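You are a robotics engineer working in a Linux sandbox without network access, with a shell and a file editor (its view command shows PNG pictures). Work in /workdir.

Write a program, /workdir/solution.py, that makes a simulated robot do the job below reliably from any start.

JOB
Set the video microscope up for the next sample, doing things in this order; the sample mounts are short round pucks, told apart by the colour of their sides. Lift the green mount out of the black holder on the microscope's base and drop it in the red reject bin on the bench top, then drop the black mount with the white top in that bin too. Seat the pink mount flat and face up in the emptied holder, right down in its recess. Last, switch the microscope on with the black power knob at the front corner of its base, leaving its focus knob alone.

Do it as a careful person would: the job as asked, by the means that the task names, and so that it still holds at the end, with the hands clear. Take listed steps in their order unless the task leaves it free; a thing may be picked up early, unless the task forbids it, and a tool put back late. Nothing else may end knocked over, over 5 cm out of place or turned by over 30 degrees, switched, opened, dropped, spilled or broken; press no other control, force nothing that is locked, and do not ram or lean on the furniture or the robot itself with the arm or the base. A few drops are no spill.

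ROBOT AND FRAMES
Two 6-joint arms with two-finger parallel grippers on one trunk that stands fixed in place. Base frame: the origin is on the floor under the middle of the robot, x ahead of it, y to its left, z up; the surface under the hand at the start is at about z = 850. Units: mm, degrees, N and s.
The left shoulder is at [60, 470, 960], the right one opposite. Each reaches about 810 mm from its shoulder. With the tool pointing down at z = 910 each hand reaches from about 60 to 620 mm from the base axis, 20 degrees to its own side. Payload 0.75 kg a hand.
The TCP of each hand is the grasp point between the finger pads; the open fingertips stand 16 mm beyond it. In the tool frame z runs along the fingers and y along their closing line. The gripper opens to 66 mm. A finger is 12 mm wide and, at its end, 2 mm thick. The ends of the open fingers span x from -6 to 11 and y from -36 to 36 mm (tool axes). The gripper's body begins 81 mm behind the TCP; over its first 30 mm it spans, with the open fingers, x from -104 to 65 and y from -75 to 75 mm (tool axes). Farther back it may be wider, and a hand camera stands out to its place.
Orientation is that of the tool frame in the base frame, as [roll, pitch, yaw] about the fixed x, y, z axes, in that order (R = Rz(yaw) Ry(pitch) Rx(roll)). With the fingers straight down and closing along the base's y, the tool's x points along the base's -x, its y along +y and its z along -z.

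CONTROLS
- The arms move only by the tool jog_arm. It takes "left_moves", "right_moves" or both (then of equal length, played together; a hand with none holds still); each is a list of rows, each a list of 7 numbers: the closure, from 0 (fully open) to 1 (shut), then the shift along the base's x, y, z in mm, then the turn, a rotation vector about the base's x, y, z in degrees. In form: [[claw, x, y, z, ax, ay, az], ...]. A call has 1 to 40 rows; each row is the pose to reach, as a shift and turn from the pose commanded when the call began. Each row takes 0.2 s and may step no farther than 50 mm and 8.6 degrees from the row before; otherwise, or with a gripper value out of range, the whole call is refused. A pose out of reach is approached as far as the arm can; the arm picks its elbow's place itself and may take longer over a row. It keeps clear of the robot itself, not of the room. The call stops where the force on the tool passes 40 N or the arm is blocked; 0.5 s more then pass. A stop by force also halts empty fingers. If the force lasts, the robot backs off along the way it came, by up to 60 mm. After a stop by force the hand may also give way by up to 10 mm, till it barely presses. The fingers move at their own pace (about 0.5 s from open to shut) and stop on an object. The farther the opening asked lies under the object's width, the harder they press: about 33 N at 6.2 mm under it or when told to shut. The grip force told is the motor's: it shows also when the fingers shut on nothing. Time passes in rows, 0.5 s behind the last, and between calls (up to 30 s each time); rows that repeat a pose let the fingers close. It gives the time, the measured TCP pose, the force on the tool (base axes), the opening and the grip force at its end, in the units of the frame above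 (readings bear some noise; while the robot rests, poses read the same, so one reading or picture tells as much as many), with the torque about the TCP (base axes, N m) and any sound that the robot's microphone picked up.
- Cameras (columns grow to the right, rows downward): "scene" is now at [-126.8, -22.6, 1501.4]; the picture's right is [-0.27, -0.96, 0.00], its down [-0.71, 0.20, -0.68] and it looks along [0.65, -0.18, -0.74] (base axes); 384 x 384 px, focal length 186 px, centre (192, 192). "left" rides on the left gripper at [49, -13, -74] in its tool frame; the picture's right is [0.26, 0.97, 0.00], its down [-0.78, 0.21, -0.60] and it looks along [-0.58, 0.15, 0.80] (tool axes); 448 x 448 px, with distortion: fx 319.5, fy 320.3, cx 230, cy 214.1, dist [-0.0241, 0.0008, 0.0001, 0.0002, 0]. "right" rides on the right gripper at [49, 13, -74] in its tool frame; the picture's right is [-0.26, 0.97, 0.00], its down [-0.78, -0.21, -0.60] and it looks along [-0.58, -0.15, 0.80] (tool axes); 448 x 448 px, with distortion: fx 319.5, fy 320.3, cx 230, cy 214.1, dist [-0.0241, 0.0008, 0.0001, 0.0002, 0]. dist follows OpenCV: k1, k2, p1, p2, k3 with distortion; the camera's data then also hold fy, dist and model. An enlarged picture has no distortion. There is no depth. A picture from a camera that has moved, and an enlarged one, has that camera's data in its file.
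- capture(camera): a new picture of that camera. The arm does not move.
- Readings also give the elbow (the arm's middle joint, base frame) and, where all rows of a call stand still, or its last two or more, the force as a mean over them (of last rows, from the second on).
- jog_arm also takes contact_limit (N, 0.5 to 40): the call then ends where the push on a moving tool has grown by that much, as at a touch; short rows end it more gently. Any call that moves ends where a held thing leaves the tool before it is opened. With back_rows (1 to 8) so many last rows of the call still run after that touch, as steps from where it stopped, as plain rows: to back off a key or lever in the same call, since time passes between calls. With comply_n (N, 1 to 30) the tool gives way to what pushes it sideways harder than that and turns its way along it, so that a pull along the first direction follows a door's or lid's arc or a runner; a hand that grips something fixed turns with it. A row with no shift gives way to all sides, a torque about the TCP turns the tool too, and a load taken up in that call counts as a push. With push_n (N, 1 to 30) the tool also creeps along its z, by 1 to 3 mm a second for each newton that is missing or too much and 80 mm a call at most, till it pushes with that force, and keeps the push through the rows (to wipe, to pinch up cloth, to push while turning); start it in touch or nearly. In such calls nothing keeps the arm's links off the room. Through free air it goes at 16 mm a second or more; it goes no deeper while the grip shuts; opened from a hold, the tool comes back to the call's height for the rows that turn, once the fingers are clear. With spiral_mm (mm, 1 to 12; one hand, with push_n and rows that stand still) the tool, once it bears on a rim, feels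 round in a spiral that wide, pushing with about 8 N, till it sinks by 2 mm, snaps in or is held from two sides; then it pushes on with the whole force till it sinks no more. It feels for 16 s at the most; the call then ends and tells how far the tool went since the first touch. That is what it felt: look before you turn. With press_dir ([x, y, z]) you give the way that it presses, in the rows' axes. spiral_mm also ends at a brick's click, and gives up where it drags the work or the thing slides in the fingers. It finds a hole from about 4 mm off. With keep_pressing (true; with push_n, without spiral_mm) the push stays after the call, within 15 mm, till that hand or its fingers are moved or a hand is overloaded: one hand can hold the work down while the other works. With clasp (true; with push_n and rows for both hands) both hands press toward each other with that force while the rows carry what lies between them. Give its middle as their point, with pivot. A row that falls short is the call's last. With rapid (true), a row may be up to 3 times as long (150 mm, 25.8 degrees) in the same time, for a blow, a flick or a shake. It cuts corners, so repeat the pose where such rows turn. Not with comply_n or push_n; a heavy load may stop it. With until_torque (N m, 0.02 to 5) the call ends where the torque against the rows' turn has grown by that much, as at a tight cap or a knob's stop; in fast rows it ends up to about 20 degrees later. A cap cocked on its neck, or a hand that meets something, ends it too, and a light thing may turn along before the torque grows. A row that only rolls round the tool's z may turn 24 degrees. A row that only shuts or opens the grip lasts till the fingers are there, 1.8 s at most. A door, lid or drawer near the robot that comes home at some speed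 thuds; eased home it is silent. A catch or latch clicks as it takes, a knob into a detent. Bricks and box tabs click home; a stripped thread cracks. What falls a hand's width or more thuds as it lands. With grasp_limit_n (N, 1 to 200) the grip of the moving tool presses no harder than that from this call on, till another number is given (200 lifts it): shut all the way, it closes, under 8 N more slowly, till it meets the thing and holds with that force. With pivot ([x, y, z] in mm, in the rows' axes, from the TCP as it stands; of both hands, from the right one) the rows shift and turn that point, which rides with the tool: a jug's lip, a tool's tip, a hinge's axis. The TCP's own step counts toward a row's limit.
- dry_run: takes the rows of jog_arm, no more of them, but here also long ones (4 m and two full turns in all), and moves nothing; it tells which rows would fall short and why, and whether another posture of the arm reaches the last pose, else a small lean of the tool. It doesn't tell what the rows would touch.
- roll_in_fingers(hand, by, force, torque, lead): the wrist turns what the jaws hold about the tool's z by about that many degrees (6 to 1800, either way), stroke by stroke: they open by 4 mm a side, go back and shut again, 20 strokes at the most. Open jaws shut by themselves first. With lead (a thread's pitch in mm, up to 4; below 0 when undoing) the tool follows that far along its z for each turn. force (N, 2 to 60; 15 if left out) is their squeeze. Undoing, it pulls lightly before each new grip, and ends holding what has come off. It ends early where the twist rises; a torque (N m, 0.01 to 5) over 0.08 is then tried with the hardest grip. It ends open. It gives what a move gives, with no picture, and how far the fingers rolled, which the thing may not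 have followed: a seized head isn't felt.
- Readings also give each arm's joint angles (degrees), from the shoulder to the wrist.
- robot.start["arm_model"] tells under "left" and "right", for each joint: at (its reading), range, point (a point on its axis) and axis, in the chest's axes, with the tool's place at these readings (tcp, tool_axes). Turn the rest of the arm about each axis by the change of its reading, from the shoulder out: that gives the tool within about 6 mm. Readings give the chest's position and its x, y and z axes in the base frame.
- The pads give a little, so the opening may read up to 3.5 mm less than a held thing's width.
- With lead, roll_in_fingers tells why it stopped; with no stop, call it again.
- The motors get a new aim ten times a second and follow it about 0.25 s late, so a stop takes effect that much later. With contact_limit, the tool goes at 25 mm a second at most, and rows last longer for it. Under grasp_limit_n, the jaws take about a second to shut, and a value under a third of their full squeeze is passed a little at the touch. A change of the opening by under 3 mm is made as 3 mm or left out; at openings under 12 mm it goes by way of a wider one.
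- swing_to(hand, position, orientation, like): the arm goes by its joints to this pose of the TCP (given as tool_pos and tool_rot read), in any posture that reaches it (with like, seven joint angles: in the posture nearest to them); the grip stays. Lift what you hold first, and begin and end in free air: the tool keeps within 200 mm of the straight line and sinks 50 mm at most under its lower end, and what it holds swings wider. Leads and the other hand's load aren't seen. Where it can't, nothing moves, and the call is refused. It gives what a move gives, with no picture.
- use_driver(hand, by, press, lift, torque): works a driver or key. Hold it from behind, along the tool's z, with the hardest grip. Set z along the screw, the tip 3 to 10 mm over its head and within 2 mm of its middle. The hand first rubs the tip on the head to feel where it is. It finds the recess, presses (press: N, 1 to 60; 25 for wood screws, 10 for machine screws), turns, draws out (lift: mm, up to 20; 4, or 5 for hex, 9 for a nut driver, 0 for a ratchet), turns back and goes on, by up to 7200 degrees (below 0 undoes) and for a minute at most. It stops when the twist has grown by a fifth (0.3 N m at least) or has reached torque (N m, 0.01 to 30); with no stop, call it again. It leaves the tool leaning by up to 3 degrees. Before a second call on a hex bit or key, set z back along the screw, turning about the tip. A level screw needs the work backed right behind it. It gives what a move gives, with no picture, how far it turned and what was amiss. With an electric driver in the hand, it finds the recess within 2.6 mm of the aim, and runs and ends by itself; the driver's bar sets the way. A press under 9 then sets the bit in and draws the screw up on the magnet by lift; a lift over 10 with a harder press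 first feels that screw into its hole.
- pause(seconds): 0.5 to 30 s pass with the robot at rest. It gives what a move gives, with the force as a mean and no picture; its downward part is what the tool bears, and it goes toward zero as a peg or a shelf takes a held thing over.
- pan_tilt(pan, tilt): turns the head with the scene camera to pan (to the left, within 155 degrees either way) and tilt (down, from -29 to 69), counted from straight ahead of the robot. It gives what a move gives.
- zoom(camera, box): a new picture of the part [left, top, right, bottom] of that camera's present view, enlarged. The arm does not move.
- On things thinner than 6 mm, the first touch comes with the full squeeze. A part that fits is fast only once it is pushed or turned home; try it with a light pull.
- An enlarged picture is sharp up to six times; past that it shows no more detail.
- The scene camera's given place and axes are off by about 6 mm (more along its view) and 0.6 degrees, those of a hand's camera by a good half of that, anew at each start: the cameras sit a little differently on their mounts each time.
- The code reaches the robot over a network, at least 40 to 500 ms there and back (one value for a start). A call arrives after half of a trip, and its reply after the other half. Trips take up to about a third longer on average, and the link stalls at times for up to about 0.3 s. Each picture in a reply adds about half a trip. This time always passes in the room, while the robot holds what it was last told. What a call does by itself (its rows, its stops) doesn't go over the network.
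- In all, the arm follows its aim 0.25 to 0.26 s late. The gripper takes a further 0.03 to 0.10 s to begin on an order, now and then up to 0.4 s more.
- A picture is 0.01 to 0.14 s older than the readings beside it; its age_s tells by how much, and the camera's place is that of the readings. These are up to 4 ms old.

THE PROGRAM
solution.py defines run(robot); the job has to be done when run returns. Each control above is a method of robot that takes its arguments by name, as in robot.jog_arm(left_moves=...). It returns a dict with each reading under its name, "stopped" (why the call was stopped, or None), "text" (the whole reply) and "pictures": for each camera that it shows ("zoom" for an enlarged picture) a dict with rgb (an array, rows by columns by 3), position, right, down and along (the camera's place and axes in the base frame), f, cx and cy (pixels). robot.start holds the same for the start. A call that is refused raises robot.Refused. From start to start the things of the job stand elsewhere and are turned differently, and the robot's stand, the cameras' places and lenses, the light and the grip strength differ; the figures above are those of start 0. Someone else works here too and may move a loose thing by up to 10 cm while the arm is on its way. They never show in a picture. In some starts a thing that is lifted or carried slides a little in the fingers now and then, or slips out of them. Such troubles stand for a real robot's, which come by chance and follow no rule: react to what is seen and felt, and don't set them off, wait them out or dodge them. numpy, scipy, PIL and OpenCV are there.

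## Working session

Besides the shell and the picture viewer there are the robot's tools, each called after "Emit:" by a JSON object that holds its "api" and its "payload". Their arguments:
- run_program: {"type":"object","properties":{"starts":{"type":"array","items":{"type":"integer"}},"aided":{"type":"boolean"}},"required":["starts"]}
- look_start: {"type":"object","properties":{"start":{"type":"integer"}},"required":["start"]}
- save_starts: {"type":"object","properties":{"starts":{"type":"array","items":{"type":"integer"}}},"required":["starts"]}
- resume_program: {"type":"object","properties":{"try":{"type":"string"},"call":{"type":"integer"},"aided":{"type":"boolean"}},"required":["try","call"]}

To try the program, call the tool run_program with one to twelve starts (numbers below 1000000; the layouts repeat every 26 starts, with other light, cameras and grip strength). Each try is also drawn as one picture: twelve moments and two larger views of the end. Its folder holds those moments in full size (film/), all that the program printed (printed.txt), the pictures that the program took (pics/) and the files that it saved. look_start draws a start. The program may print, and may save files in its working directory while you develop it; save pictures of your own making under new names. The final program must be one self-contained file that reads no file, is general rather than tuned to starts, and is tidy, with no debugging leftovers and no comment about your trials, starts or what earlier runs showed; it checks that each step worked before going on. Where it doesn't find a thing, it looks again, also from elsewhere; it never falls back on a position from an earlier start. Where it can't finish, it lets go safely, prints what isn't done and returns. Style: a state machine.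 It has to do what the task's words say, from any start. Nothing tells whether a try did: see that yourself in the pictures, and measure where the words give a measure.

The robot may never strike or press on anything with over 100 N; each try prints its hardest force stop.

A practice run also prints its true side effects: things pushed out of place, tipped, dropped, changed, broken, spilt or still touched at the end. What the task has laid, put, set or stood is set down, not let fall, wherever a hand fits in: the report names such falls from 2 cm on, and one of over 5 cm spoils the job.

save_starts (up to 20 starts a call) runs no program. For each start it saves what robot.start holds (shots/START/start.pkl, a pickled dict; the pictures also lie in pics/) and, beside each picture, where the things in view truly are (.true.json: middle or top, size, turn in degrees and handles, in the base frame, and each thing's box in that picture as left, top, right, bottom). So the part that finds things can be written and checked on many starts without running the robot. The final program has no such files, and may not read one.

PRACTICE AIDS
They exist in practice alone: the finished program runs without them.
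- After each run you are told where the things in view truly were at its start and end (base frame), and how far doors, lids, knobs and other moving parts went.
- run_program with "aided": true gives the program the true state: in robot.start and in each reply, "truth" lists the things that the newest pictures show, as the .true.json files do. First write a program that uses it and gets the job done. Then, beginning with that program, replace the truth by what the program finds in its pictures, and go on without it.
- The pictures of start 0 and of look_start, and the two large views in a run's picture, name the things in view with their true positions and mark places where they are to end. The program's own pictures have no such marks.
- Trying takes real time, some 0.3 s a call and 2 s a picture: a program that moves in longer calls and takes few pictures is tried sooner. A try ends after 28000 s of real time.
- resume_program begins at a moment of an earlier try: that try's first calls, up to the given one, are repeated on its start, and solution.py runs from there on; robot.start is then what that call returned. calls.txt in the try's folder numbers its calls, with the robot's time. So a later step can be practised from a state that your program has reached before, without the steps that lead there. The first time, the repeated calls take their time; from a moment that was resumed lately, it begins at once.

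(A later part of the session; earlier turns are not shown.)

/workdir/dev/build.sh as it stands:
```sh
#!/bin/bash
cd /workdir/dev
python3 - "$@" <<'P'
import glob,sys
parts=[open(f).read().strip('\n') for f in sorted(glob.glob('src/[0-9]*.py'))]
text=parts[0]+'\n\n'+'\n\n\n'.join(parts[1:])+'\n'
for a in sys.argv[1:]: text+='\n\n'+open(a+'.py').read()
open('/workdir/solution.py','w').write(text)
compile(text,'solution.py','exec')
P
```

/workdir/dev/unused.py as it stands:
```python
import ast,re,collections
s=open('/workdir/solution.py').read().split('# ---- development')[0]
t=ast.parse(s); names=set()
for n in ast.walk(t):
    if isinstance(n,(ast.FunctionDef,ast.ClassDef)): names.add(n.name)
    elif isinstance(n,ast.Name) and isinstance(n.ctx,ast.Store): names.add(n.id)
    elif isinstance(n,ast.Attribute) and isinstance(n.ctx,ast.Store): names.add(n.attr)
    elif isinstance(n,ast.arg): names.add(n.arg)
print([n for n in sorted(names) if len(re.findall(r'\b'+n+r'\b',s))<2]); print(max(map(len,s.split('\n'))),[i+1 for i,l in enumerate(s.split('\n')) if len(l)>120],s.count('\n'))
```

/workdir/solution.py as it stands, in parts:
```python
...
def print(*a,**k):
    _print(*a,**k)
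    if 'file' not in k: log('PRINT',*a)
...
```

```bash
cd /workdir/dev && cat src/50_bench.py
```

```text
# ------------------------------------------------------------------------------------------
# The bench: where its things are, as the cameras show them
# ------------------------------------------------------------------------------------------

HEAD_POSES = ((0, 45), (-30, 45), (30, 45), (0, 28))
TILES = ((-170, 130), (-190, -130), (-130, -390))      # from the holder; they cover the work area
SEARCH_SPOTS = ((-260, -80), (-240, -330), (-100, -340), (-260, 130), (-130, -100), (-130, 120))
AS_EXPECTED = 0.08          # in doubt, a mount is taken to lie as it did before, or else to stand face up
Sighting = namedtuple("Sighting", "rank score mount clear")
UNSEEN = Sighting(0.0, 0.0, None, False)


def best_sighting(sightings):
    return max([UNSEEN, *sightings], key=lambda sighting: sighting.rank)


class Bench:
    def __init__(self, robot, arms):
        self.robot, self.arms = robot, arms
        self.scope = self.knob = self.bin = self.neighbours = None
        self.mounts = {}                # those that are known to stand free, by colour
        self.pile = []                  # where mounts lie in the bin, in its frame
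        self.overview = None
        self.scene_fix = np.eye(4)      # how the scene camera truly sits

    def bodies(self, but=None):
        found = (self.scope, self.knob, self.bin, *self.mounts.values())
        return [body for body in found if body is not None and body is not but]

    def spot(self, x, y, z=0.0):
        return apply(self.scope.at, (x, y, z))

    def in_bin(self, point, margin=0.0):
        return self.bin is not None and within(self.bin.local(point), BIN_XS, BIN_YS, margin)

    def in_holder(self, point):
        return norm(self.scope.local(point)[:2]) < RECESS_HALF

    def is_open(self, point):
        """Whether the point is in the work area, where a hand can get."""
        local = self.scope.local(point)
        return within(local, (BENCH_FRONT, 130), (-620, 400)) and all(
            solid.distance(local[None])[0] > 0 for solid in self.neighbours.solids)

    def levels(self, point):
        """The heights on which a mount may rest there."""
        local, heights = self.scope.local(point), []
        if norm(local[:2]) < 32:
            heights.append(RECESS_FLOOR if norm(local[:2]) < 8 else HOLDER_TOP)
        elif within(local, BASE_XS, BASE_YS, 3):
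            heights.append(BASE_TOP)
        if not within(local, BASE_XS, BASE_YS, 3):
            heights.append(3.0 if self.in_bin(point) else 0.0)
        return BENCH_Z + np.array(heights)

    def rested(self, mount):
        """The mount as it comes to rest from about that pose."""
        axes = rot_z(bearing(mount.axis)) @ rot_y(90 if mount.lying else 180 * (mount.axis[2] < 0))
        level = min(self.levels(mount.place), key=lambda height: abs(mount.place[2] - mount.depth - height))
        return mount.posed(pose((*mount.place[:2], level + mount.posed(pose(axes=axes)).depth), axes))

    # The scene camera

    def turn_head(self, pan, tilt):
        self.robot.pan_tilt(pan=pan, tilt=tilt)
        self.robot.pause(seconds=0.5)
        self.overview = View(self.robot.capture(camera="scene")["pictures"]["scene"])

    def zoom(self, pixel, half):
        half = min(max(half, 32), self.overview.size.min() / 2)
        u, v = np.clip(pixel, half, self.overview.size - half)
        area = [float(edge) for edge in (u - half, v - half, u + half, v + half)]
        view = View(self.robot.zoom(camera="scene", box=area)["pictures"]["zoom"])
        view.at = view.at @ self.scene_fix
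        view.riders = [Body(arm.solids(), inverse(view.at)) for arm in self.arms]
        return view

    def scene_view(self, point, radius):
        return self.zoom(self.overview.project(point), radius * self.overview.scale(point))

    def find_microscope(self):
        """Finds the microscope by the green mount in its holder, and sets the scene camera by it."""
        for head in HEAD_POSES:
            self.turn_head(*head)
            wide = self.zoom(self.overview.size / 2, 0.7 * self.overview.focal[0])
            for patch in wide.patches("green", 9)[:3]:
                place = wide.on_level(patch.mean(axis=0), BENCH_Z + RECESS_FLOOR + MOUNT_HEIGHT / 2)
                if place is not None and self.fit_microscope(self.scene_view(place + (0, -60, 50), 230), place):
                    return True
        return False

    def fit_microscope(self, view, near):
        green, given = Mount("green", pose(near)), view.at
        for patch in view.patches("green", 20)[:1]:
            view.centre_on(green, [], patch)
        for yaw in (0, 8, -8, 16, -16, 24, -24, 32, -32):
            view.at = given
            scope = Body(microscope_solids(), pose((*green.place[:2], BENCH_Z), rot_z(yaw)))
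            free = {scope: spread(20, 20, 0, 0, 0, 3), view: spread(6, 6, 8, 0.6, 0.6, 0.6)}
            if view.fit([scope], [green], free, (16, 12, 8, 5, 3, 2)).share > 0.6:
                self.scope, self.scene_fix = scope, inverse(given) @ view.at
                self.neighbours = Body(neighbour_solids(), scope.at)
                self.knob = Body(knob_solids(np.eye(4), "power"), scope.at @ pose(POWER_KNOB, rot_z(KNOB_OFF)))
                self.notice_knob(view)
                self.notice_mount(view, "green")
                return True
        return False

    def scan(self, colours):
        """Looks over the whole work area for the bin and the mounts of those colours."""
        for colour in colours:
            self.mounts.pop(colour, None)
        views = [self.scene_view(self.spot(x, y), 240) for x, y in TILES]
        for view in reversed(views):
            if self.notice_bin(view):
                break
        for colour in colours:
            if (found := self.search(views, colour)).score > 0.5:
                self.mounts[colour] = found.mount

    def is_bare(self, view, point, radius):
        """Whether the picture shows nothing but light bench top around the point."""
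        ring = np.vstack([cylinder(r, (0,), sides=16) for r in np.linspace(5, radius, 5)]) + point
        colours = view.colours_at(view.project(ring)[None])[0]
        plain = (colours.min(axis=1) > 0.5) & (np.ptp(colours, axis=1) < 0.13)
        return bool(np.mean(plain & view.shows(ring)) > 0.96)

    # Finding things in any picture

    def notice_knob(self, view):
        """Measures how the power knob is turned; None if the picture does not tell."""
        found, others = [], self.bodies(self.knob)
        for guess in np.arange(-90, 90, 22.5):
            knob = Body(self.knob.solids, self.scope.at @ pose(POWER_KNOB, rot_z(guess)))
            view.fit([knob], others, {knob: spread(1.5, 1.5, 0.5, 0, 0, 12)}, (6, 3, 2))
            found.append((*view.likeness(knob, others), (knob.yaw - self.scope.yaw + 90) % 180 - 90))
        score, sight, angle = max(found)
        if score < 0.55 or sight < 0.6:
            return None
        self.knob.at = self.scope.at @ pose(POWER_KNOB, rot_z(angle))
        return angle

    def is_switched_on(self, view):
        angle = self.notice_knob(view)
        return angle is not None and abs(angle - KNOB_ON) < 10

    def notice_bin(self, view):
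        """Finds the bin where it was, or else by its red patch; False if the picture does not show it."""
        others = [body for body in self.bodies(self.bin) if not self.in_bin(body.place)]
        solids = self.bin.solids if self.bin else bin_solids()

        def settled(body):
            reach = np.clip(12 * view.scale(body.place), 8, 20)
            match = view.fit([body], others, {body: spread(15, 15, 2, 0, 0, 8)}, (reach, reach / 2, 4, 3))
            body.at = pose((*body.place[:2], BENCH_Z), rot_z(body.yaw))
            score, sight = view.likeness(body, others)
            return score * (sight > 0.3) * (view.shows(body.corners).mean() > 0.6), body

        known = self.bin and settled(Body(solids, self.bin.at))
        found = [known] if known else []
        if not known or known[0] < 0.85:
            patches = view.patches("red", 300)
            place = view.on_level(np.vstack(patches).mean(axis=0), BENCH_Z + 50) if patches else None
            if place is not None:
                guesses = [Body(solids, pose(place - 50 * UP, rot_z(yaw))) for yaw in range(0, 360, 15)]
                for guess in guesses:
                    view.centre_on(guess, others, np.vstack(patches))
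                guesses.sort(key=lambda guess: -view.likeness(guess, others)[0])
                found += [settled(guess) for guess in guesses[:5]]
        score, body = max(found, key=lambda pair: pair[0] + 0.05 * (pair is known), default=(0, None))
        if score > 0.78:
            self.bin = body
        return score > 0.78

    def settle(self, view, mount, known=False):
        """Fits a guessed mount to the picture. The score tells how well its colours are then shown; the
        rank, by which guesses are compared, also counts its outline and its specimen."""
        last = self.mounts.get(mount.colour)
        others = self.bodies(last)
        free = {mount: spread(8, 8, 0.5, 0, 0, 15 * mount.lying)}
        reach = np.clip(6 * view.scale(mount.place), 4, 16)
        match = view.fit([mount], others, free, (reach, reach / 2, 2))
        score, sight = view.likeness(mount, others)
        score *= min(1.0, sight / 0.45)
        if mount.colour == "black":     # much else is black, so its outline has to match as well
            score *= min(1.0, match.share / (0.2 if known else 0.55))
        specimen = self.notice_specimen(view, mount, others) if mount.colour == "pink" else None
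        as_expected = mount.axis @ (last.axis if last else UP) > 0.85
        rank = score * (0.75 + 0.25 * match.share + 0.12 * bool(specimen) + AS_EXPECTED * as_expected)
        return Sighting(rank, score, mount, score > 0.85 and match.share > 0.45 and as_expected)

    @staticmethod
    def notice_specimen(view, mount, others):
        """Whether the end toward the camera bears the specimen; None if the picture does not tell. The
        mount is turned end for end if that shows it to be so."""
        toward = view.place - mount.place
        slant = mount.axis @ toward / norm(toward)
        end = np.sign(slant) * MOUNT_HEIGHT / 2
        points = apply(mount.at, np.vstack([cylinder(radius, (end,), sides=12) for radius in (1.5, 3.5, 12)]))
        if abs(slant) < 0.3 or not view.visible(points, others).all():
            return None
        middle, ring = np.split(view.colours_at(view.project(points)[None])[0], [24])
        if has_colour("pink", ring, loosely=True).mean() < 0.7:
            return None
        plain = np.median(ring, axis=0)
        specimen = bool(np.linalg.norm(middle - plain, axis=1).mean() > 0.14 * norm(plain))
        if specimen != (slant > 0):
            mount.at = mount.at @ pose(axes=rot_y(180))
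        return specimen

    def search(self, views, colour, near=None):
        """The best sighting of that mount anywhere in the pictures, or at the place of the mount near."""
        lying = [rot_z(yaw) @ rot_y(90) for yaw in range(0, 360 if colour in TWO_TONED else 180, 30)]
        others, best = self.bodies(self.mounts.get(colour)), UNSEEN
        for family in ([np.eye(3)], [rot_y(180)] * (colour in TWO_TONED) + lying):
            guesses = []
            for view, axes in product(views, family):
                sample = Mount(colour, pose(axes=axes))
                found = [guess for patch in view.patches(colour, 12)[:14]
                         for guess in self.guesses(view, sample, patch, others)]
                if near:
                    found.append(sample.posed(pose(near.place + (sample.depth - near.depth) * UP, axes)))
                guesses += [(view.likeness(guess, others)[0], view, guess) for guess in found]
            guesses.sort(key=lambda entry: -entry[0])
            best = best_sighting([best, *(self.settle(view, guess) for _, view, guess in guesses[:4])])
            if colour == "blue" or (best.clear and best.mount.axis[2] > 0.9):
                break
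        return best

    def guesses(self, view, sample, patch, others):
        """Mounts turned like the sample that would rest on something and show as that patch."""
        found = []
        for level in BENCH_Z + np.array([0.0, BASE_TOP, RECESS_FLOOR]):
            place = view.on_level(patch.mean(axis=0), level + sample.depth)
            if place is None or not self.is_open(place):
                continue
            if not 0.08 < len(patch) / (view.scale(place) ** 2 * 4 * MOUNT_RADIUS ** 2) < 1.8:
                continue
            knobs = [self.knob.place, self.spot(*FOCUS_KNOB), self.spot(*CAPTURE_BUTTON)]
            if min(norm(np.cross(knob + 8 * UP - view.place, view.ray(patch.mean(axis=0)))) for knob in knobs) < 12:
                continue
            mount = sample.posed(pose(place, sample.at[:3, :3]))
            view.centre_on(mount, others, patch)
            if not (self.is_open(mount.place) and view.shows(mount.place, 12 * view.scale(mount.place))):
                continue
            for height in self.levels(mount.place):
                if abs(height - level) < 4:
                    found.append(mount.posed(pose((*mount.place[:2], height + mount.depth), mount.at[:3, :3])))
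        return found

    def notice_mount(self, view, colour):
        """Finds the mount where it was, or else anywhere in the picture; None if it is not shown."""
        last = self.mounts.get(colour)
        found = self.settle(view, last.posed(last.at), known=True) if last else UNSEEN
        if not (found.clear and found.mount.axis[2] > 0.9):
            found = best_sighting([found, self.search([view], colour, found.mount if found.score > 0.3 else None)])
        if found.score < 0.55:
            return None
        self.mounts[colour] = found.mount
        return found.mount

    # The hand cameras

    def look(self, arm):
        """A picture of the hand camera. What it shows of the microscope corrects the arm's pose."""
        view = arm.take_view()
        if arm.held:
            self.notice_held(arm, view)
        believed, doubt = view.at, arm.camera_doubt()
        for searching in (False, True):
            begin_at = view.turned_onto(self.scope) if searching else None
            match = view.fit([self.scope, self.knob], self.bodies(), {view: doubt}, (12, 8, 5, 3, 2), begin_at)
            view.anchored = match.share > 0.6 and match.hits > 40 and match.surprise < 7
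            if view.anchored:
                arm.learn(view.at, match.doubts[view])
                break
            view.at = believed
            if match.expected < 80:
                break
        return view

    def notice_held(self, arm, view):
        """Measures how the mount lies in the fingers: much as before, unless it is seen to have slid."""
        axes = arm.at[:3, :3]
        frame = np.kron(np.eye(2), axes)
        found = []
        for shift in (None, (0, 0, 0), (6, 0, 3), (0, 0, 8), (-5, 0, 0), (10, 0, 8)):
            doubt = spread(6, 0.7, 6, 1, 14, 1) if shift else spread(1.5, 0.7, 1.5, 0.4, 0.4, 0.4)
            mount = arm.held.posed(shifted(arm.at @ arm.held.at, axes @ (shift or (0, 0, 0))))
            match = view.fit([mount], [self.scope], {mount: frame @ doubt @ frame.T}, (18, 12, 6, 3, 2)[not shift:])
            found.append((0.7 * view.likeness(mount, [self.scope])[0] + 0.3 * match.share - 0.07 * bool(shift), mount))
            if found[-1][0] > 0.86:
                break
        view.held_score, mount = max(found, key=lambda pair: pair[0])
        if view.held_score > 0.55:
            arm.held = mount.posed(inverse(arm.at) @ mount.at)
        view.riders.append(arm.held.posed(inverse(arm.camera) @ arm.held.at))

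    def bin_floor(self, step=2):
        """A grid of points over the inside of the bin, about as high as the mounts that lie there."""
        return apply(self.bin.at, box(np.arange(-97, 84, step), np.arange(-63, 64, step), (16,)))

    def notice_in_bin(self, view, colour):
        """Whether the picture shows that mount in the bin: a broad patch, dark or not red, where none lay before."""
        points = self.bin_floor()
        seen = view.visible(points, [self.bin], 2.0)
        colours = view.colours_at(view.project(points)[None])[0]
        foreign = (colours[:, 0] < 1.25 * colours[:, 1] + 0.04) & (colours[:, 1] > 0.07)
        light = np.float32(colours[:, 0] * (seen & ~foreign)).reshape(-1, 64)
        around = cv2.morphologyEx(light, cv2.MORPH_CLOSE, np.ones((25, 25), np.uint8)).ravel()
        covered = np.uint8(seen & (foreign | (colours[:, 0] < 0.5 * around))).reshape(-1, 64)
        covered = cv2.morphologyEx(covered, cv2.MORPH_CLOSE, np.ones((3, 3), np.uint8))
        disc = cv2.getStructuringElement(cv2.MORPH_ELLIPSE, (9, 9))
        covered = cv2.morphologyEx(covered, cv2.MORPH_OPEN, disc, borderValue=0).ravel() > 0
        local, green = self.bin.local(points), seen & has_colour("green", colours)
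        earlier = self.pile + ([np.median(local[green], axis=0)] if colour != "green" and green.sum() > 8 else [])
        for place in earlier:
            covered &= np.linalg.norm(local - place, axis=1) > 36
        if 100 < covered.sum() < 950:
            self.pile.append(np.median(local[covered], axis=0))
            return True
        return False

    def is_seated(self, view, colour):
        """Whether the picture shows the mount face up, with the outline that it has right down in the recess."""
        mount = self.notice_mount(view, colour)
        if not (mount and view.anchored and self.in_holder(mount.place) and mount.axis[2] > 0):
            return False
        seated, others = mount.posed(pose(self.spot(0, 0, RECESS_FLOOR + MOUNT_HEIGHT / 2))), self.bodies(mount)
        match = view.fit([seated], others, {seated: spread(3, 3, 0.3, 0, 0, 0)}, (8, 5, 3, 2))
        off_middle = np.abs(self.scope.local(seated.place)[:2]).max()
        return match.share > 0.75 and view.likeness(seated, others)[0] > 0.89 and off_middle < 4.5

    def look_for(self, arm, colour, around=False):
        """Finds the mount with the hand camera; that it rests on its support corrects the arm's pose.
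        With around, the other things in the picture are found anew, too."""
        view = self.look(arm)
        if around:
            self.notice_bin(self.scene_view(self.bin.place + 40 * UP, 230))
            for other in list(self.mounts.values()):
                if other.colour != colour and view.visible(other.place[None], [])[0]:
                    self.notice_mount(view, other.colour)
        mount = self.notice_mount(view, colour)
        if mount and abs(mount.axis[2]) > 0.99:
            seen = mount.posed(mount.at)
            free = {view: arm.camera_doubt(), seen: spread(8, 8, 0.5, 0.3, 0.3, 0)}
            match = view.fit([seen], self.bodies(mount), free, (4, 3, 2))
            if match.share > 0.5 and match.surprise < 6:
                arm.learn(view.at, match.doubts[view])
                mount.at = pose(seen.place, mount.at[:3, :3])
        return mount
```

```bash
cd /workdir/dev && cat src/60_plan.py
```

```text
# ------------------------------------------------------------------------------------------
# Planning: tool poses that the arms reach well, and ways to them that touch nothing
# ------------------------------------------------------------------------------------------

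GRIP_POINT = np.array([2.5, 0.0, 6.0])      # where a mount's axis lies between the pads (tool frame)
WIDE, HOLDING = 58.0, 37.0                  # openings of the fingers
HOVER, LIFT = 90.0, 14.0                    # how far from a grip the hand waits, and first lifts
SLANT = 60                                  # the tool's tilt with which the hand fits under the lens
TIPPING = (-40, -30, 50, SLANT)             # tilts of grips from which a mount can be given a quarter turn
UNDER_LENS = 110.0                          # how far from the holder the lens is still in the way
MOST_STRETCH, FULL_STRETCH = 582.0, 600.0   # from shoulder to wrist: as a rule, and in need
LEAST_GAP, TRAVEL_GAP = 5.0, 24.0
OVER_BIN = BIN_HEIGHT + 55                  # how high the middle of a mount is carried over the bin
KNOB_OPENING, KNOB_OVERTURN = 30.0, 6.0
EASY_SOLIDS = ("base", "holder")            # like the bench top, these may be passed more closely


def tool_axes(azimuth, tilt, side=0.0):
    """The tool leaning by tilt from straight down, its fingers pointing toward azimuth; side leans it
    along the fingers' closing line."""
    return rot_z(azimuth) @ turn((side, 0, 0)) @ rot_y(180 - tilt)


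def backed(at, distance):
    return shifted(at, -distance * at[:3, 2])


def lifted(at, height):
    return shifted(at, height * UP)


def grip_pose(mount, azimuth, tilt, side=0.0):
    if mount.lying:
        point = mount.place + 4 * mount.axis
    else:
        point = mount.place + (2.5 + 4 * abs(tilt) / SLANT + abs(side) / 4) * UP
    axes = tool_axes(azimuth, tilt, side)
    return pose(point - axes @ GRIP_POINT, axes)


def put_poses(held, foot, azimuth, lean, face):
    """The tool poses that bring the held mount down to foot, its face about that way; with None, on its side."""
    (forward, across, _), axis = rot_z(azimuth).T, held.axis
    if held.by_its_ends:
        choices = [tool_axes(azimuth, 30 + 3 * lean)] if face is None or axis[1] * across @ face > 0.9 else []
    else:
        closing = np.array([0.0, 1.0, 0.0]) - axis[1] * axis
        closing /= norm(closing)
        in_tool = np.array([axis, closing, np.cross(axis, closing)])
        ways = [forward, -forward] if face is None else [w for w in (UP, -UP, forward, -forward) if w @ face > 0.9]
        choices = [turn(lean * across) @ np.column_stack([w, across, np.cross(w, across)]) @ in_tool for w in ways]
    return [pose(foot + held.posed(pose(axes=axes) @ held.at).depth * UP - axes @ held.place, axes) for axes in choices]


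class Option:
    """One way to do something with an arm: what it costs, the tool's pose, and how that was made."""

    reach = MOST_STRETCH

    def __init__(self, arm, at, cost=0.0, **details):
        self.arm, self.at, self.cost = arm, at, cost
        self.__dict__.update(details)

    def followed_by(self, other, **details):
        return Option(**{**vars(self), **details, "cost": self.cost + other.cost})


def cheapest(options):
    return min(filter(None, options), key=lambda option: option.cost, default=None)


class Planner:
    def __init__(self, bench, arms):
        self.bench, self.arms = bench, arms
        self.hand_shapes = {}
        self.tried = []             # the grip poses of the present step so far

    # Room and reach

    def gap(self, arm, joints, opening, held=None, but=None):
        """How near the arm comes to anything, up to 40 mm."""
        key = arm.side, round(opening / 4)
        if key not in self.hand_shapes:
            self.hand_shapes[key] = hand_points(4 * key[1], arm.housing)
        at = arm.true_pose(joints)
        elbow, wrist, _ = arm.links(joints + arm.error[:6])
        forearm = np.linspace(elbow, wrist, 9)[:, None] + 32 * np.vstack([np.eye(3), -np.eye(3)])
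        points = [apply(at, self.hand_shapes[key]), forearm.reshape(-1, 3)]
        if held:
            points.append(apply(at, held.corners[::3]))
        points = np.vstack(points)
        least = min(40.0, points[:, 2].min() - BENCH_Z + 4)
        for body in filter(None, self.bench.bodies(but) + [self.bench.neighbours]):
            local = body.local(points)
            low, high = local.min(axis=0), local.max(axis=0)
            for solid in body.solids:
                if max((solid.low - high).max(), (low - solid.high).max()) < least:
                    near = local[np.all((local > solid.low - 40) & (local < solid.high + 40), axis=1)]
                    if len(near):
                        least = min(least, solid.distance(near).min() + 4 * (solid.name in EASY_SOLIDS))
        return least

    def strain(self, arm, at, reach=MOST_STRETCH):
        """How awkward a pose is for the arm; None if it is too much so."""
        joints = arm.joints_for(at)
        stretch = np.inf if joints is None else arm.stretch(arm.forward(joints))
        if stretch > reach or joints[4] < 20:
            return None
        return (max(stretch - 520, 0) ** 2 / 900 + max(260 - stretch, 0) / 20 + max(42 - joints[4], 0) ** 2 / 80
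                + max(joints[4] - 105, 0) / 5 + (joints[3] / 70) ** 2 + (joints[5] / 90) ** 2)

    def best(self, options, checks, but=None, least=LEAST_GAP):
        """The option with the least cost, counting strain and nearness at all its checks, each a
        (pose, opening, held mount or None); None if there is no fit one."""
        ranked = []
        for option in options:
            strain = self.strain(option.arm, option.at, option.reach)
            if strain is not None:
                ranked.append((option.cost + strain, option))
        chosen, chosen_cost = None, np.inf
        for bound, option in sorted(ranked, key=lambda pair: pair[0]):
            if bound >= chosen_cost:
                break
            worst_strain, gap = 0.0, np.inf
            for at, opening, held in checks(option):
                strain = self.strain(option.arm, at, option.reach)
                if strain is not None:
                    gap = min(gap, self.gap(option.arm, option.arm.joints_for(at), opening, held, but))
                if strain is None or gap < least:
                    break
                worst_strain = max(worst_strain, strain)
            else:
                cost = option.cost + worst_strain + max(16 - gap, 0) ** 2 / 16
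                if cost < chosen_cost:
                    chosen, chosen_cost = option, cost
        if chosen:
            chosen.cost = chosen_cost
        return chosen

    def way_out(self, at):
        """The poses by which a mount leaves its place: upward, or else out from under the lens."""
        raised = lifted(at, LIFT)
        if norm(self.bench.scope.local(at[:3, 3])[:2]) < UNDER_LENS:
            return [raised, backed(raised, 35), backed(raised, HOVER)]
        return [raised, lifted(backed(raised, 10), 20)]

    def approach(self, option):
        """The checks for taking or leaving a mount."""
        return ([(backed(option.at, distance), option.opening, None) for distance in (0, 10, 22, 36, 55, HOVER)]
                + [(at, HOLDING, None) for at in self.way_out(option.at)])

    # Choices

    def viewpoint(self, arm, point, tilt, distance):
        """A pose well clear of everything from which the hand camera sees the point."""
        options = []
        for aside, short in product(range(-36, 37, 12), range(0, 400, 40)):
            azimuth = bearing(point - arm.shoulder) + aside
            axes = tool_axes(azimuth, tilt)
            place = point - short * rot_z(azimuth)[:, 0] - axes @ (-0.3 * distance, 0, distance)
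            options.append(Option(arm, pose(place, axes), short / 40 + (aside / 40) ** 2))
        return self.best(options, lambda option: [(option.at, arm.opening, arm.held)], least=38)

    def bin_viewpoint(self, arm, points):
        """A pose from which the hand camera sees most of those points in the bin."""
        bin_, options = self.bench.bin, []
        radial = bearing(bin_.place - arm.shoulder)
        forward, across, _ = rot_z(radial).T
        for aside, lean, short, height in product(range(-90, 91, 45), range(-30, 46, 15),
                                                  range(0, 181, 60), (210, 270, 330)):
            axes = turn(-lean * across) @ tool_axes(radial + aside, 0)
            at = pose(bin_.place - short * forward + height * UP - axes @ arm.camera[:3, 3], axes)
            if self.strain(arm, at) is not None:
                seen = arm.posed_view(arm.first_view, at).visible(points, [bin_], 3.0)
                options.append(Option(arm, at, 40 * np.mean(~seen)))
        return self.best(options, lambda option: [(option.at, arm.opening, None)], least=38)

    def best_grip(self, arm, mount, manners, reach=MOST_STRETCH):
        """The best of these manners of gripping the mount, each an (azimuth, tilt, side, opening)."""
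        options = []
        for azimuth, tilt, side, opening in manners:
            at = grip_pose(mount, azimuth, tilt, side)
            cost = abs(tilt - 15) / 40 + abs(side) / 2 + (WIDE - opening) / 5 + self.drawbacks(arm, mount, at)
            options.append(Option(arm, at, cost, azimuth=azimuth, tilt=tilt, side=side, opening=opening,
                                  reach=reach, axis=mount.axis))
        return self.best(options, self.approach, self.bench.mounts.get(mount.colour))

    def drawbacks(self, arm, mount, at):
        """What it costs that a grip is askew, was tried before, or lets the camera see only a white face."""
        sight = apply(at, arm.camera[:3, 3]) - mount.place
        end_on = mount.colour in TWO_TONED and mount.axis @ sight > 0.88 * norm(sight)
        repeats = sum(norm(step_between(at, tried)) < 14 for tried in self.tried)
        return abs(mount.askew(at)) / 3 + 4 * repeats + 6 * end_on

    def grips(self, arm, mount, tilts):
        """The best grip with one of those tilts; for a lying mount, the best from each end."""
        if mount.lying:
            choices = [[bearing(mount.axis)], [bearing(mount.axis) + 180]]
        else:
            wide = np.arange(60, 121, 15)
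            choices = [bearing(mount.place - arm.shoulder) + np.r_[np.arange(-48, 49, 8), wide, -wide]]
        found = [self.best_grip(arm, mount, product(azimuths, tilts, (0,), (WIDE, 48))) for azimuths in choices]
        return list(filter(None, found))

    def cramped_grip(self, arm, mount):
        """A grip for a mount that is hemmed in or far off: from any side, leaning, with the arm stretched."""
        azimuths = bearing(mount.axis) + np.array([0, 180]) if mount.lying else np.arange(0, 360, 7.5)
        tilts = (-30, -15, -5, 0, 5, 15, 30, 45, SLANT)
        manners = list(product(azimuths, tilts, (0, -9, 9, -14, 14, -18, 18), (52,)))
        if mount.lying:     # also askew, or by its flat ends
            turns = np.add.outer((0, 90, 180, 270), (-22, -12, 0, 12, 22)).ravel()
            manners += product(bearing(mount.axis) + turns, tilts, (0,), (WIDE,))
        return self.best_grip(arm, mount, manners, FULL_STRETCH)

    def regrip(self, grip, mount):
        """The same grip for the mount as it is now seen, or else one close to it; None if it lies otherwise."""
        agreement = grip.axis @ mount.axis
        if (abs(agreement) if mount.colour in TWO_TONED else agreement) < 0.8:
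            return None
        azimuth = grip.azimuth + mount.lying * ((bearing(mount.axis) - bearing(grip.axis) + 90) % 180 - 90)
        close = product(azimuth + np.array([0] if mount.lying else [0, -6, 6]), grip.tilt + np.array([0, -3, 3]),
                        {grip.side, 1.15 * grip.side}, (grip.opening,))
        return (self.best_grip(grip.arm, mount, [(azimuth, grip.tilt, grip.side, grip.opening)], grip.reach)
                or self.best_grip(grip.arm, mount, close, grip.reach))

    def put(self, arm, held, foot, face=UP, azimuths=None):
        """How to set the held mount down with its face turned about that way; with None, anyhow on its side."""
        if azimuths is None:
            wide = np.arange(60, 166, 15)
            azimuths = bearing(foot - arm.shoulder) + np.r_[np.arange(-48, 49, 6), wide, -wide]
        options = [Option(arm, at, (WIDE - opening) / 5 + abs(lean), azimuth=azimuth, opening=opening)
                   for azimuth, lean, opening in product(azimuths, (0, -4, 4, -8, 8), (WIDE, 48))
                   for at in put_poses(held, foot, azimuth, lean, face)]
        return self.best(options, self.approach, self.bench.mounts.get(held.colour))

    def drop(self, arm, held):
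        """Where to let go in or over the bin."""
        options = []
        radial = bearing(self.bench.bin.place - arm.shoulder)
        axes = [tool_axes(radial + azimuth, tilt) for azimuth, tilt in
                [*product(range(-90, 91, 30), (0,)), *product((-40, -20, 0, 20, 40), (20, 40, 55, 70))]]
        for x, y, height in product((-60, -35, -10, 15, 40), (-26, 0, 26), (62, 90, 115, 140)):
            place = apply(self.bench.bin.at, (x, y, height))
            cost = height / 30 + ((x + 10) / 50) ** 2 + (y / 24) ** 2
            cost += sum(max(48 - norm(other[:2] - (x, y)), 0) / 8 for other in self.bench.pile)
            poses = [pose(place - turned @ held.place, turned) for turned in axes]
            options += [Option(arm, at, cost, height=height) for at in poses if arm.stretch(at) < MOST_STRETCH + 20]

        def checks(option):
            heights = np.linspace(0, OVER_BIN - option.height, 3)
            return [(lifted(option.at, height), 50, held) for height in heights]

        return self.best(options, checks, self.bench.mounts.get(held.colour), least=11)

    def level_like(self, arm, at):
        """A pose that has the held mount where that pose has it, but as level as it is now."""
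        place, options = apply(at, arm.held.place), []
        for aside in range(-90, 91, 15):
            axes = rot_z(aside) @ arm.at[:3, :3]
            level = pose(place - axes @ arm.held.place, axes)
            options.append(Option(arm, level, norm(step_between(level, at)[3:]) / 20))
        return self.best(options, lambda option: [(option.at, arm.opening, arm.held)], least=TRAVEL_GAP)

    def knob_turn(self, arm):
        """The tool's poses from gripping the power knob's bar to past its on mark."""
        knob, scope = self.bench.knob, self.bench.scope
        start, end = wrapped(knob.yaw - scope.yaw), KNOB_ON - KNOB_OVERTURN
        angles = np.linspace(start, end, 13)
        point, radial = knob.place + (BAR_TOP - 4.5) * UP, bearing(knob.place - arm.shoulder)
        options = []
        for lean, toward, along, flip in product((0, 10, 18, 26, 34), (-24, -12, 0, 12, 24), (1.0, 0.5, 0.0), (0, 180)):
            poses, sideways = [], 0.0
            for angle in angles:
                direction = radial + toward + along * (angle - (KNOB_OFF + KNOB_ON) / 2)
                leaning = turn(-lean * rot_z(direction)[:, 1])
                fingers = leaning @ -UP
                closing = rot_z(scope.yaw + angle + flip)[:, 1]
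                closing = closing - UP * (closing @ fingers) / fingers[2]
                closing /= norm(closing)
                axes = np.column_stack([np.cross(closing, fingers), closing, fingers])
                poses.append(pose(point - axes @ (3.0, 0, 10.0), axes))
                sideways = max(sideways, abs(closing[2]))
            path = [arm.joints_for(at) for at in poses]
            if is_smooth(path):
                options.append(Option(arm, poses[0], lean / 30 + 10 * sideways + (1 - along), poses=poses))

        def checks(option):
            return ([(at, KNOB_OPENING, None) for at in option.poses[::3]]
                    + [(lifted(option.poses[k], height), KNOB_OPENING, None) for k in (0, -1) for height in (25, 50)])

        return self.best(options, checks, knob)

    # Routes: which arm takes a mount how, and whether it has to be set down on the way

    def direct(self, mount, goal):
        """The best grip from which an arm can bring the mount to its goal, or None."""
        if goal == "holder" and mount.axis[2] < 0.9:
            return None
        routes = []
        for arm in self.arms:
            for grip in self.grips(arm, mount, (SLANT,) if goal == "holder" else self.tilts_for(mount)):
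                held = mount.gripped(grip.at)
                if onward := self.seat(arm, held) if goal == "holder" else self.drop(arm, held):
                    routes.append(grip.followed_by(onward, goal=goal))
        return cheapest(routes)

    def seat(self, arm, held, azimuths=None):
        return self.put(arm, held, self.bench.spot(0, 0, RECESS_FLOOR), azimuths=azimuths)

    def tilts_for(self, mount):
        if self.bench.in_holder(mount.place):
            return (SLANT - 5, SLANT, SLANT + 5)
        return (-15, 0, 15, 30, 45, SLANT) if mount.lying else (0, 15, 30, 45, SLANT)

    def move(self, mount, tilts, spots, faces, onward=None):
        """The best grip from which the mount can be set down at one of the spots with one of the faces.
        onward, if given, has to find a way on from there."""
        grips = [grip for arm, tilt in product(self.arms, tilts) for grip in self.grips(arm, mount, (tilt,))]
        if not grips and tilts is not TIPPING:
            grips = [grip for arm in self.arms if (grip := self.cramped_grip(arm, mount))]
        routes = []
        for spot, face in product(spots, faces):
            ways = []
            for grip in grips:
                held = mount.gripped(grip.at)
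                if put := self.put(grip.arm, held, spot, face):
                    there = self.bench.rested(held.posed(put.at @ held.at))
                    ways.append(grip.followed_by(put, goal="bench", spot=spot, face=face, there=there))
            if (way := cheapest(ways)) and not onward:
                routes.append(way)
            elif way and (further := onward(way.there)):
                routes.append(way.followed_by(further))
            if len(routes) >= 4:
                break
        return cheapest(routes)

    def relay(self, mount, goal, spots):
        """A route that sets the mount down at one of the spots, from where it can be taken on. A mount for
        the holder is turned toward face up on the way: from face down onto its side, then round until its
        face is toward the robot, and then upright."""
        finish = partial(self.direct, goal=goal)
        as_it_is, tilts = [None if mount.lying else np.sign(mount.axis[2]) * UP], self.tilts_for(mount)
        if goal != "holder" or mount.axis[2] > 0.9:
            return self.move(mount, tilts, spots, as_it_is, finish)

        def stand_up(there):
            return self.move(there, TIPPING, [there.place - there.depth * UP], [UP], finish)

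        toward_robot = [rot_z(angle)[:, 0] for angle in (180, 135, -135)]
        if mount.lying:
            return (self.move(mount, TIPPING, spots, [UP], finish)
                    or self.move(mount, tilts, spots, toward_robot, stand_up))
        return self.move(mount, TIPPING, spots, [None]) or self.move(mount, tilts, spots, as_it_is)

    # Ways

    def way(self, arm, goal):
        """Legs of joint angles from where the arm is to the goal, as low as is safe; None if none."""
        start, end = arm.at, arm.joints_for(goal)
        if end is None:
            return None
        gap = partial(self.gap, arm, opening=arm.opening, held=arm.held)
        ends = [(start[:3, 3], gap(arm.joints)), (goal[:3, 3], gap(end))]

        def leg(a, b, straight):
            if straight:
                path = arm.line(a, b)
            else:
                first, last = arm.joints if a is start else arm.joints_for(a), arm.joints_for(b)
                if first is None or last is None:
                    return None
                path = list(np.linspace(first, last, int(np.abs(last - first).max() / 1.5) + 2)[1:])
            for joints in path or []:
                place = arm.true_pose(joints)[:3, 3]
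                needed = min(TRAVEL_GAP, *(there - 1.5 + 0.2 * norm(place - point) for point, there in ends))
                if gap(joints) < needed or (straight and joints[4] < 18):
                    return None
            return path

        def legs(*poses):
            found = []
            for a, b in zip(poses, poses[1:]):
                if norm(step_between(a, b)) > 0.5:
                    found.append(leg(a, b, True) or leg(a, b, False))
                    if found[-1] is None:
                        return None
            return found

        def raised(at, z, drawn):
            inward = -drawn * rot_z(bearing(at[:3, 3] - arm.shoulder))[:, 0]
            return shifted(at, inward + UP * max(z - at[2, 3], 0))

        if (found := legs(start, goal)) is not None:
            return found
        lowest = min(start[2, 3], goal[2, 3])
        detours = list(product((25, 50, 80, 120, 170, 230), (0, 50, 110)))
        if arm.held:        # it stays over the bench where it can
            detours.sort(key=lambda detour: detour[1])
        for rise, drawn in detours:
            if found := legs(start, raised(start, lowest + rise, drawn), raised(goal, lowest + rise, drawn), goal):
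                return found
        return None
```

```bash
cd /workdir/dev && cat src/70_job.py
```

```text
# ------------------------------------------------------------------------------------------
# The job
# ------------------------------------------------------------------------------------------

STEPS = (("green", "bin", "the green mount is not in the reject bin"),
         ("black", "bin", "the black mount is not in the reject bin"),
         ("pink", "holder", "the pink mount is not seated in the holder"),
         (None, "knob", "the microscope is not switched on"))
MOST_TROUBLES, MOST_PLANS = 8, 16       # for one step
DIRECT_COST = 17.0                      # above this, setting a mount down on the way is weighed too


class State(Enum):
    SURVEY = auto()
    CALIBRATE = auto()
    LOOK = auto()
    PLAN = auto()
    PICK = auto()
    CARRY = auto()
    DROP = auto()
    CHECK_BIN = auto()
    SET_DOWN = auto()
    SEAT = auto()
    SWITCH_ON = auto()
    RECOVER = auto()
    FINISH = auto()
    GIVE_UP = auto()
    END = auto()


class Job:
    def __init__(self, robot):
        self.mishaps = (Trouble, robot.Refused, np.linalg.LinAlgError, cv2.error)
        self.arms = [Arm(robot, side) for side in ("left", "right")]
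        self.bench = Bench(robot, self.arms)
        self.planner = Planner(self.bench, self.arms)
        self.step = 0
        self.troubles, self.plans = Counter(), Counter()    # by step
        self.route = None
        self.origin = None          # where the mount in hand was taken from
        self.dropped = False        # whether the present step's mount has been let go in the bin

    @property
    def colour(self):
        return STEPS[self.step][0]

    @property
    def goal(self):
        return STEPS[self.step][1]

    def run(self):
        state = State.SURVEY
        while state is not State.END:
            try:
                state = getattr(self, state.name.lower())()
            except self.mishaps as trouble:
                print(f"{state.name}: {trouble}")
                self.troubles[self.step] += 1
                state = State.RECOVER if self.troubles[self.step] < MOST_TROUBLES else State.GIVE_UP

    def step_done(self):
        self.step += 1
        self.dropped = False
        self.planner.tried.clear()
        return State.LOOK if self.step < len(STEPS) else State.FINISH

    # Moves that several states share

    def travel(self, arm, goal):
        legs = self.planner.way(arm, goal)
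        if legs is None:
            raise Trouble(f"no clear way for the {arm.side} arm")
        for leg in legs:
            arm.run(leg, 22.0 if arm.held else 36.0)

    def park(self, but=None):
        for arm in self.arms:
            place = pose((290, -560 * arm.sign, 1180), tool_axes(-20 * arm.sign, 0))
            if arm is not but and norm(arm.at[:3, 3] - place[:3, 3]) > 50:
                self.travel(arm, place)

    def view_from(self, option):
        self.park(but=option.arm)
        self.travel(option.arm, option.at)
        return self.bench.look(option.arm)

    def view_of(self, point, arms, tilt, distance):
        """The picture of the point from the hand that is best placed for it; None if none is."""
        option = cheapest(self.planner.viewpoint(arm, point, tilt, distance) for arm in arms)
        return option and self.view_from(option)

    def free_spots(self):
        """Bare places on the bench before the microscope, the most handy first."""
        bench = self.bench
        view = bench.scene_view(bench.spot(-220, -60), 300)
        spots = [bench.spot(x, y) for y in (-100, -40, -160, 20, -220, 80, -280) for x in (-250, -200)]
        return [spot for spot in spots if bench.is_bare(view, spot, 42) and not bench.in_bin(spot, 55)
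                and all(norm((other.place - spot)[:2]) > 70 for other in bench.mounts.values())]

    def lower(self, arm, plan_put, tolerance):
        """Brings the held mount down to rest, looking on the way, and lets go of it; False if there is no
        room. plan_put gives the put for the mount as it now lies in the fingers."""
        put = plan_put(arm.held)
        if put is None:
            return False
        *way_in, ahead = self.planner.way_out(put.at)
        self.travel(arm, ahead)
        way_in, feelers = [inverse(put.at) @ at for at in way_in], [0.0, -2.5, 2.5]
        lowered, slack = False, 0.0
        while feelers:
            self.bench.look(arm)
            put = (plan_put(arm.held, azimuths=[put.azimuth])
                   or plan_put(arm.held, azimuths=put.azimuth + np.array([-10, -5, 5, 10])))
            if put is None:
                return False
            goal = shifted(put.at, feelers[0] * rot_z(put.azimuth)[:, 0])
            miss = goal[:3, 3] - arm.at[:3, 3]
            if way_in:
                arm.go(goal @ way_in.pop(), 8.0, 2.0)
            elif lowered and miss[2] > -3:
                break
            elif lowered:       # it has come to rest on the holder's rim
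                arm.go(lifted(arm.at, 6), 4.0, tries=1)
                lowered, slack, feelers = False, 0.0, feelers[1:]
            elif norm(miss[:2]) < tolerance + slack:
                arm.go(lifted(goal, -1.5), 3.0, tries=1)
                lowered = True
            else:
                arm.go(lifted(goal, 10), 4.0, tolerance, tries=1)
                slack += 0.3 * tolerance
        else:
            raise Trouble(f"the {arm.held.colour} mount does not go down")
        self.bench.mounts[self.colour] = self.bench.rested(arm.held.posed(arm.at @ arm.held.at))
        arm.held = None
        arm.set_opening(put.opening)
        return True

    def draw_back(self, arm):
        """Draws the hand back from whatever it is near."""
        if self.planner.gap(arm, arm.joints, arm.opening, arm.held) < TRAVEL_GAP:
            arm.go(lifted(backed(arm.at, 50), 5 * bool(arm.held)), 12.0, tries=1)

    def withdraw(self, arm):
        arm.held = None
        arm.set_opening(max(arm.opening, 48))
        self.draw_back(arm)

    # States

    def survey(self):
        self.park()
        if not self.bench.find_microscope():
            raise Trouble("the microscope with the green mount is not to be seen")
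        self.bench.scan(("black", "pink", "blue"))
        return State.CALIBRATE

    def calibrate(self):
        """Each hand looks at the microscope from a few poses, to learn how its readings are off."""
        for arm in self.arms:
            if not arm.calibrated:
                arm.set_opening(FULL_OPENING)
                views = [self.view_of(self.bench.spot(*point), [arm], tilt, distance) for point, tilt, distance
                         in (((-110, -30, 35), 8, 230), ((-30, -30, 50), 30, 200), ((20, -10, 100), 54, 220))]
                arm.calibrated = sum(view.anchored for view in views if view) >= 2
                if not arm.calibrated:
                    raise Trouble(f"the {arm.side} hand's camera does not make out the microscope")
        return State.LOOK

    def look(self):
        """Finds where the things of the present step are now, from ever more places if need be."""
        bench, colour = self.bench, self.colour
        self.park()
        if colour is None:
            view = bench.scene_view(bench.spot(0, 0, HOLDER_TOP), 150)
            bench.notice_knob(view)
            pink = bench.notice_mount(view, "pink")
            if pink is None or bench.in_holder(pink.place):     # the lens may hide the holder
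                return State.SWITCH_ON
            self.step -= 1
            raise Trouble("the pink mount is no longer in the holder")
        if bench.bin:
            bench.notice_bin(bench.scene_view(bench.bin.place + 40 * UP, 230))
        last = bench.mounts.get(colour)
        if not (last and bench.notice_mount(bench.scene_view(last.place, 150), colour)):
            bench.scan([colour])
        for x, y in SEARCH_SPOTS:
            if colour in bench.mounts and bench.bin:
                break
            if view := self.view_of(bench.spot(x, y), self.arms, 0, 250):
                if not bench.bin:
                    bench.notice_bin(view)
                bench.notice_mount(view, colour)
        if not bench.bin:
            raise Trouble("the red bin is not to be seen")
        if colour not in bench.mounts and self.goal != "bin":
            raise Trouble(f"the {colour} mount is not to be seen")
        return State.PLAN if colour in bench.mounts else State.CHECK_BIN

    def plan(self):
        mount = self.bench.mounts[self.colour]
        if self.goal == "bin" and self.bench.in_bin(mount.place):
            return State.CHECK_BIN
        self.plans[self.step] += 1
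        if self.plans[self.step] > MOST_PLANS:
            return State.GIVE_UP
        self.route = self.planner.direct(mount, self.goal)
        if self.route is None or self.route.cost > DIRECT_COST:
            self.park()
            relay = self.planner.relay(mount, self.goal, self.free_spots())
            self.route = cheapest([self.route, relay])
        if self.route is None:
            raise Trouble(f"no arm finds room to take the {self.colour} mount")
        return State.PICK

    def pick(self):
        arm, grip, colour, bench = self.route.arm, self.route, self.colour, self.bench
        self.planner.tried.append(grip.at)
        self.park(but=arm)
        arm.set_opening(grip.opening)
        self.travel(arm, backed(grip.at, HOVER))
        if self.goal == "holder" and bench.in_holder(grip.at[:3, 3]) and bench.is_seated(bench.look(arm), colour):
            return self.step_done()
        distance = HOVER
        for _ in range(8):
            if not bench.look_for(arm, colour, around=distance == HOVER):
                if distance == 0:       # the hand may shade it; the fingers will tell
                    break
                del bench.mounts[colour]
                raise Trouble(f"the {colour} mount is no longer there")
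            fresh = self.planner.regrip(grip, bench.mounts[colour])
            if fresh is None or norm(step_between(fresh.at, grip.at)) > 25:
                arm.go(backed(arm.at, HOVER - distance), 20.0, tries=1)
                return State.PLAN
            grip = fresh
            miss = apply(inverse(backed(grip.at, distance)), arm.at[:3, 3])
            if distance == 0 and norm(miss) < 3:
                break
            if norm(miss[:2]) < 3 + distance / 10:
                distance = 30.0 if distance == HOVER else 0.0
            arm.go(backed(grip.at, distance), 12.0, 2.0)
        else:
            raise Trouble(f"the hand does not come to rest round the {colour} mount")
        arm.set_opening(0)
        mount = bench.mounts[colour]
        held, slant = mount.gripped(arm.at), max(abs(grip.side), abs(mount.askew(arm.at)))
        if not -4.5 < arm.opening - (MOUNT_HEIGHT if held.by_its_ends else HOLDING) < 4.5 + slant / 3:
            raise Trouble(f"the fingers did not close on the {colour} mount")
        arm.held, self.origin = held, mount.place - mount.depth * UP
        del bench.mounts[colour]
        way_out = self.planner.way_out(arm.at)
        arm.go(way_out[0], 6.0)
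        arm.go(way_out[-1], 14.0, tries=1)
        return State.CARRY

    def carry(self):
        """Makes sure of the mount in the fingers, and sends it on."""
        arm = self.route.arm
        if self.bench.look(arm).held_score < 0.4:
            print(f"the hand camera does not show the {self.colour} mount well; the fingers feel it")
        return {"bin": State.DROP, "holder": State.SEAT, "bench": State.SET_DOWN}[self.route.goal]

    def drop(self):
        arm, bench = self.route.arm, self.bench
        for _ in range(4):
            drop, planned_for = self.planner.drop(arm, arm.held), bench.bin.at
            if drop is None:
                return State.SET_DOWN
            above = lifted(drop.at, OVER_BIN - drop.height)
            if not bench.in_bin(arm.at[:3, 3]) and (level := self.planner.level_like(arm, above)):
                self.travel(arm, level.at)
            self.travel(arm, above)
            view = bench.look(arm)
            seen = bench.notice_bin(bench.scene_view(bench.bin.place, 260))
            if not seen and view.likeness(bench.bin, [bench.scope])[0] < 0.75:
                self.park()
                bench.scan([])
            elif norm(step_between(planned_for, bench.bin.at)) < 8:
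                break
        else:
            raise Trouble("the bin is not found at one place")
        arm.go(drop.at, 14.0)
        arm.held, self.dropped = None, True
        arm.set_opening(50)
        arm.go(above, 20.0, tries=1)
        return State.CHECK_BIN

    def check_bin(self):
        """Looks for the mount in the bin, each time from where most of what is unseen shows."""
        bench, colour = self.bench, self.colour
        unseen = bench.bin_floor(12)
        for _ in range(3):
            option = cheapest(self.planner.bin_viewpoint(arm, unseen) for arm in self.arms)
            if option is None:
                break
            view = self.view_from(option)
            if bench.notice_in_bin(view, colour):
                bench.mounts.pop(colour, None)
                return self.step_done()
            unseen = unseen[~view.visible(unseen, [bench.bin], 3.0)]
            if len(unseen) < 12:
                break
        if self.dropped:
            self.park()
            bench.scan([colour])
            if colour not in bench.mounts or bench.in_bin(bench.mounts[colour].place):
                print(f"The {colour} mount was let go in the bin and lies nowhere else, though it is not seen there.")
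                bench.mounts.pop(colour, None)
                return self.step_done()
            self.dropped = False
        raise Trouble(f"the {colour} mount is not to be seen in the bin")

    def set_down(self):
        """Sets the mount down as planned, or else wherever and however there is room for it."""
        arm, spots = self.route.arm, self.free_spots() + [self.origin]
        faces = (UP, None, -UP) if self.goal == "holder" else (UP, -UP, None)
        rests = [(self.route.face, self.route.spot)] if self.route.goal == "bench" else []
        rests += [(face, spot + height * UP) for height, face, spot in product((0, 8), faces, spots)]
        for face, spot in rests:
            if self.lower(arm, partial(self.planner.put, arm, foot=spot, face=face), 3.0):
                arm.go(backed(arm.at, HOVER), 14.0, tries=1)
                if self.bench.look_for(arm, self.colour) is None:
                    raise Trouble(f"the {self.colour} mount is not where it was set down")
                return State.PLAN
        raise Trouble(f"no place to set the {self.colour} mount down")

    def seat(self):
        arm, bench = self.route.arm, self.bench
        if not self.lower(arm, partial(self.planner.seat, arm), 1.0):
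            self.draw_back(arm)
            return State.SET_DOWN
        arm.go(backed(arm.at, 35), 8.0, tries=1)
        seated = bench.is_seated(bench.look(arm), self.colour)
        arm.go(backed(arm.at, HOVER - 35), 14.0, tries=1)
        if not (seated or bench.is_seated(bench.look(arm), self.colour)):
            raise Trouble(f"the {self.colour} mount does not sit flat in the recess")
        return self.step_done()

    def switch_on(self):
        bench = self.bench
        turning = cheapest(self.planner.knob_turn(arm) for arm in self.arms)
        if turning is None:
            raise Trouble("no arm finds room to turn the power knob")
        arm = turning.arm
        arm.set_opening(KNOB_OPENING)
        self.travel(arm, lifted(turning.at, 50))
        planned_for = bench.knob.yaw
        bench.notice_knob(bench.look(arm))
        if abs(wrapped(bench.knob.yaw - planned_for)) > 14:
            raise Trouble("the power knob stands at another angle than was thought")
        for _ in range(3):
            arm.go(lifted(turning.at, 20), 6.0, tries=1)
            bench.look(arm)
            if norm((turning.at - arm.at)[:2, 3]) < 1.5:
                break
        arm.go(turning.at, 5.0, 4.0, tries=2)
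        path = [arm.joints_for(at) for at in turning.poses]
        if not is_smooth([arm.joints, *path]):
            raise Trouble(f"the {arm.side} wrist cannot make the turn")
        arm.set_opening(0)
        if not 3 < arm.opening < 19:
            raise Trouble("the fingers did not close on the power knob's bar")
        arm.follow(path, 14.0)      # the knob's stop may end the turn
        arm.set_opening(KNOB_OPENING)
        arm.go(lifted(arm.at, 50), 10.0, 10.0)
        if not bench.is_switched_on(bench.look(arm)):
            self.park()
            if not bench.is_switched_on(bench.scene_view(bench.knob.place, 60)):
                raise Trouble("the power knob does not point at its on mark")
        return self.step_done()

    def recover(self):
        for arm in self.arms:
            arm.rest()
            if arm.held and arm.opening > MOUNT_HEIGHT - 6:
                self.draw_back(arm)
                return State.CARRY if self.troubles[self.step] % 3 else State.SET_DOWN
            self.withdraw(arm)
        if self.step == len(STEPS):
            return State.FINISH
        if self.bench.scope is None:
            return State.SURVEY
        return State.LOOK if all(arm.calibrated for arm in self.arms) else State.CALIBRATE

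    def finish(self):
        self.park()
        print("The job is done.")
        return State.END

    def give_up(self):
        """Sets down what is held and clears the hands, each as far as it can still be done."""
        def attempt(action, *arguments):
            try:
                action(*arguments)
            except self.mishaps as trouble:
                print(f"GIVE_UP: {trouble}")

        for _ in range(3):
            if any(arm.held for arm in self.arms):
                attempt(self.set_down)
        for arm in self.arms:
            attempt(self.withdraw, arm)
        attempt(self.park)
        undone = [step[2] for step in STEPS[self.step:]] or ["the hands are not parked"]
        print(f"Not done: {'; '.join(undone)}.")
        return State.END


def run(robot):
    Job(robot).run()
```

```bash
cd /workdir/dev && ./build.sh && python3 unused.py; awk 'length>120{print FILENAME": "FNR}' ../solution.py; grep -nE "open\(|pickle|truth|DBG|dbg|log\.txt|start [0-9]|TODO" ../solution.py; wc ../solution.py; python3 -m pyflakes ../solution.py 2>&1 | head; cp ../solution.py final_b.py.txt; md5sum ../solution.py; python3 -c "
print([(s, s%26) for s in range(3000,3026)])"
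```

```text
['calibrate', 'carry', 'check_bin', 'give_up', 'pick', 'plan', 'recover', 'survey', 'switch_on']
120 [] 2029
902:    def is_open(self, point):
1098:            if place is None or not self.is_open(place):
1107:            if not (self.is_open(mount.place) and view.shows(mount.place, 12 * view.scale(mount.place))):
 2029 11729 99906 ../solution.py
python3.13: No module named pyflakes
b11c10cdf8e4cc432aa6e1850e406dcf  ../solution.py
[(3000, 10), (3001, 11), (3002, 12), (3003, 13), (3004, 14), (3005, 15), (3006, 16), (3007, 17), (3008, 18), (3009, 19), (3010, 20), (3011, 21), (3012, 22), (3013, 23), (3014, 24), (3015, 25), (3016, 0), (3017, 1), (3018, 2), (3019, 3), (3020, 4), (3021, 5), (3022, 6), (3023, 7), (3024, 8), (3025, 9)]
```

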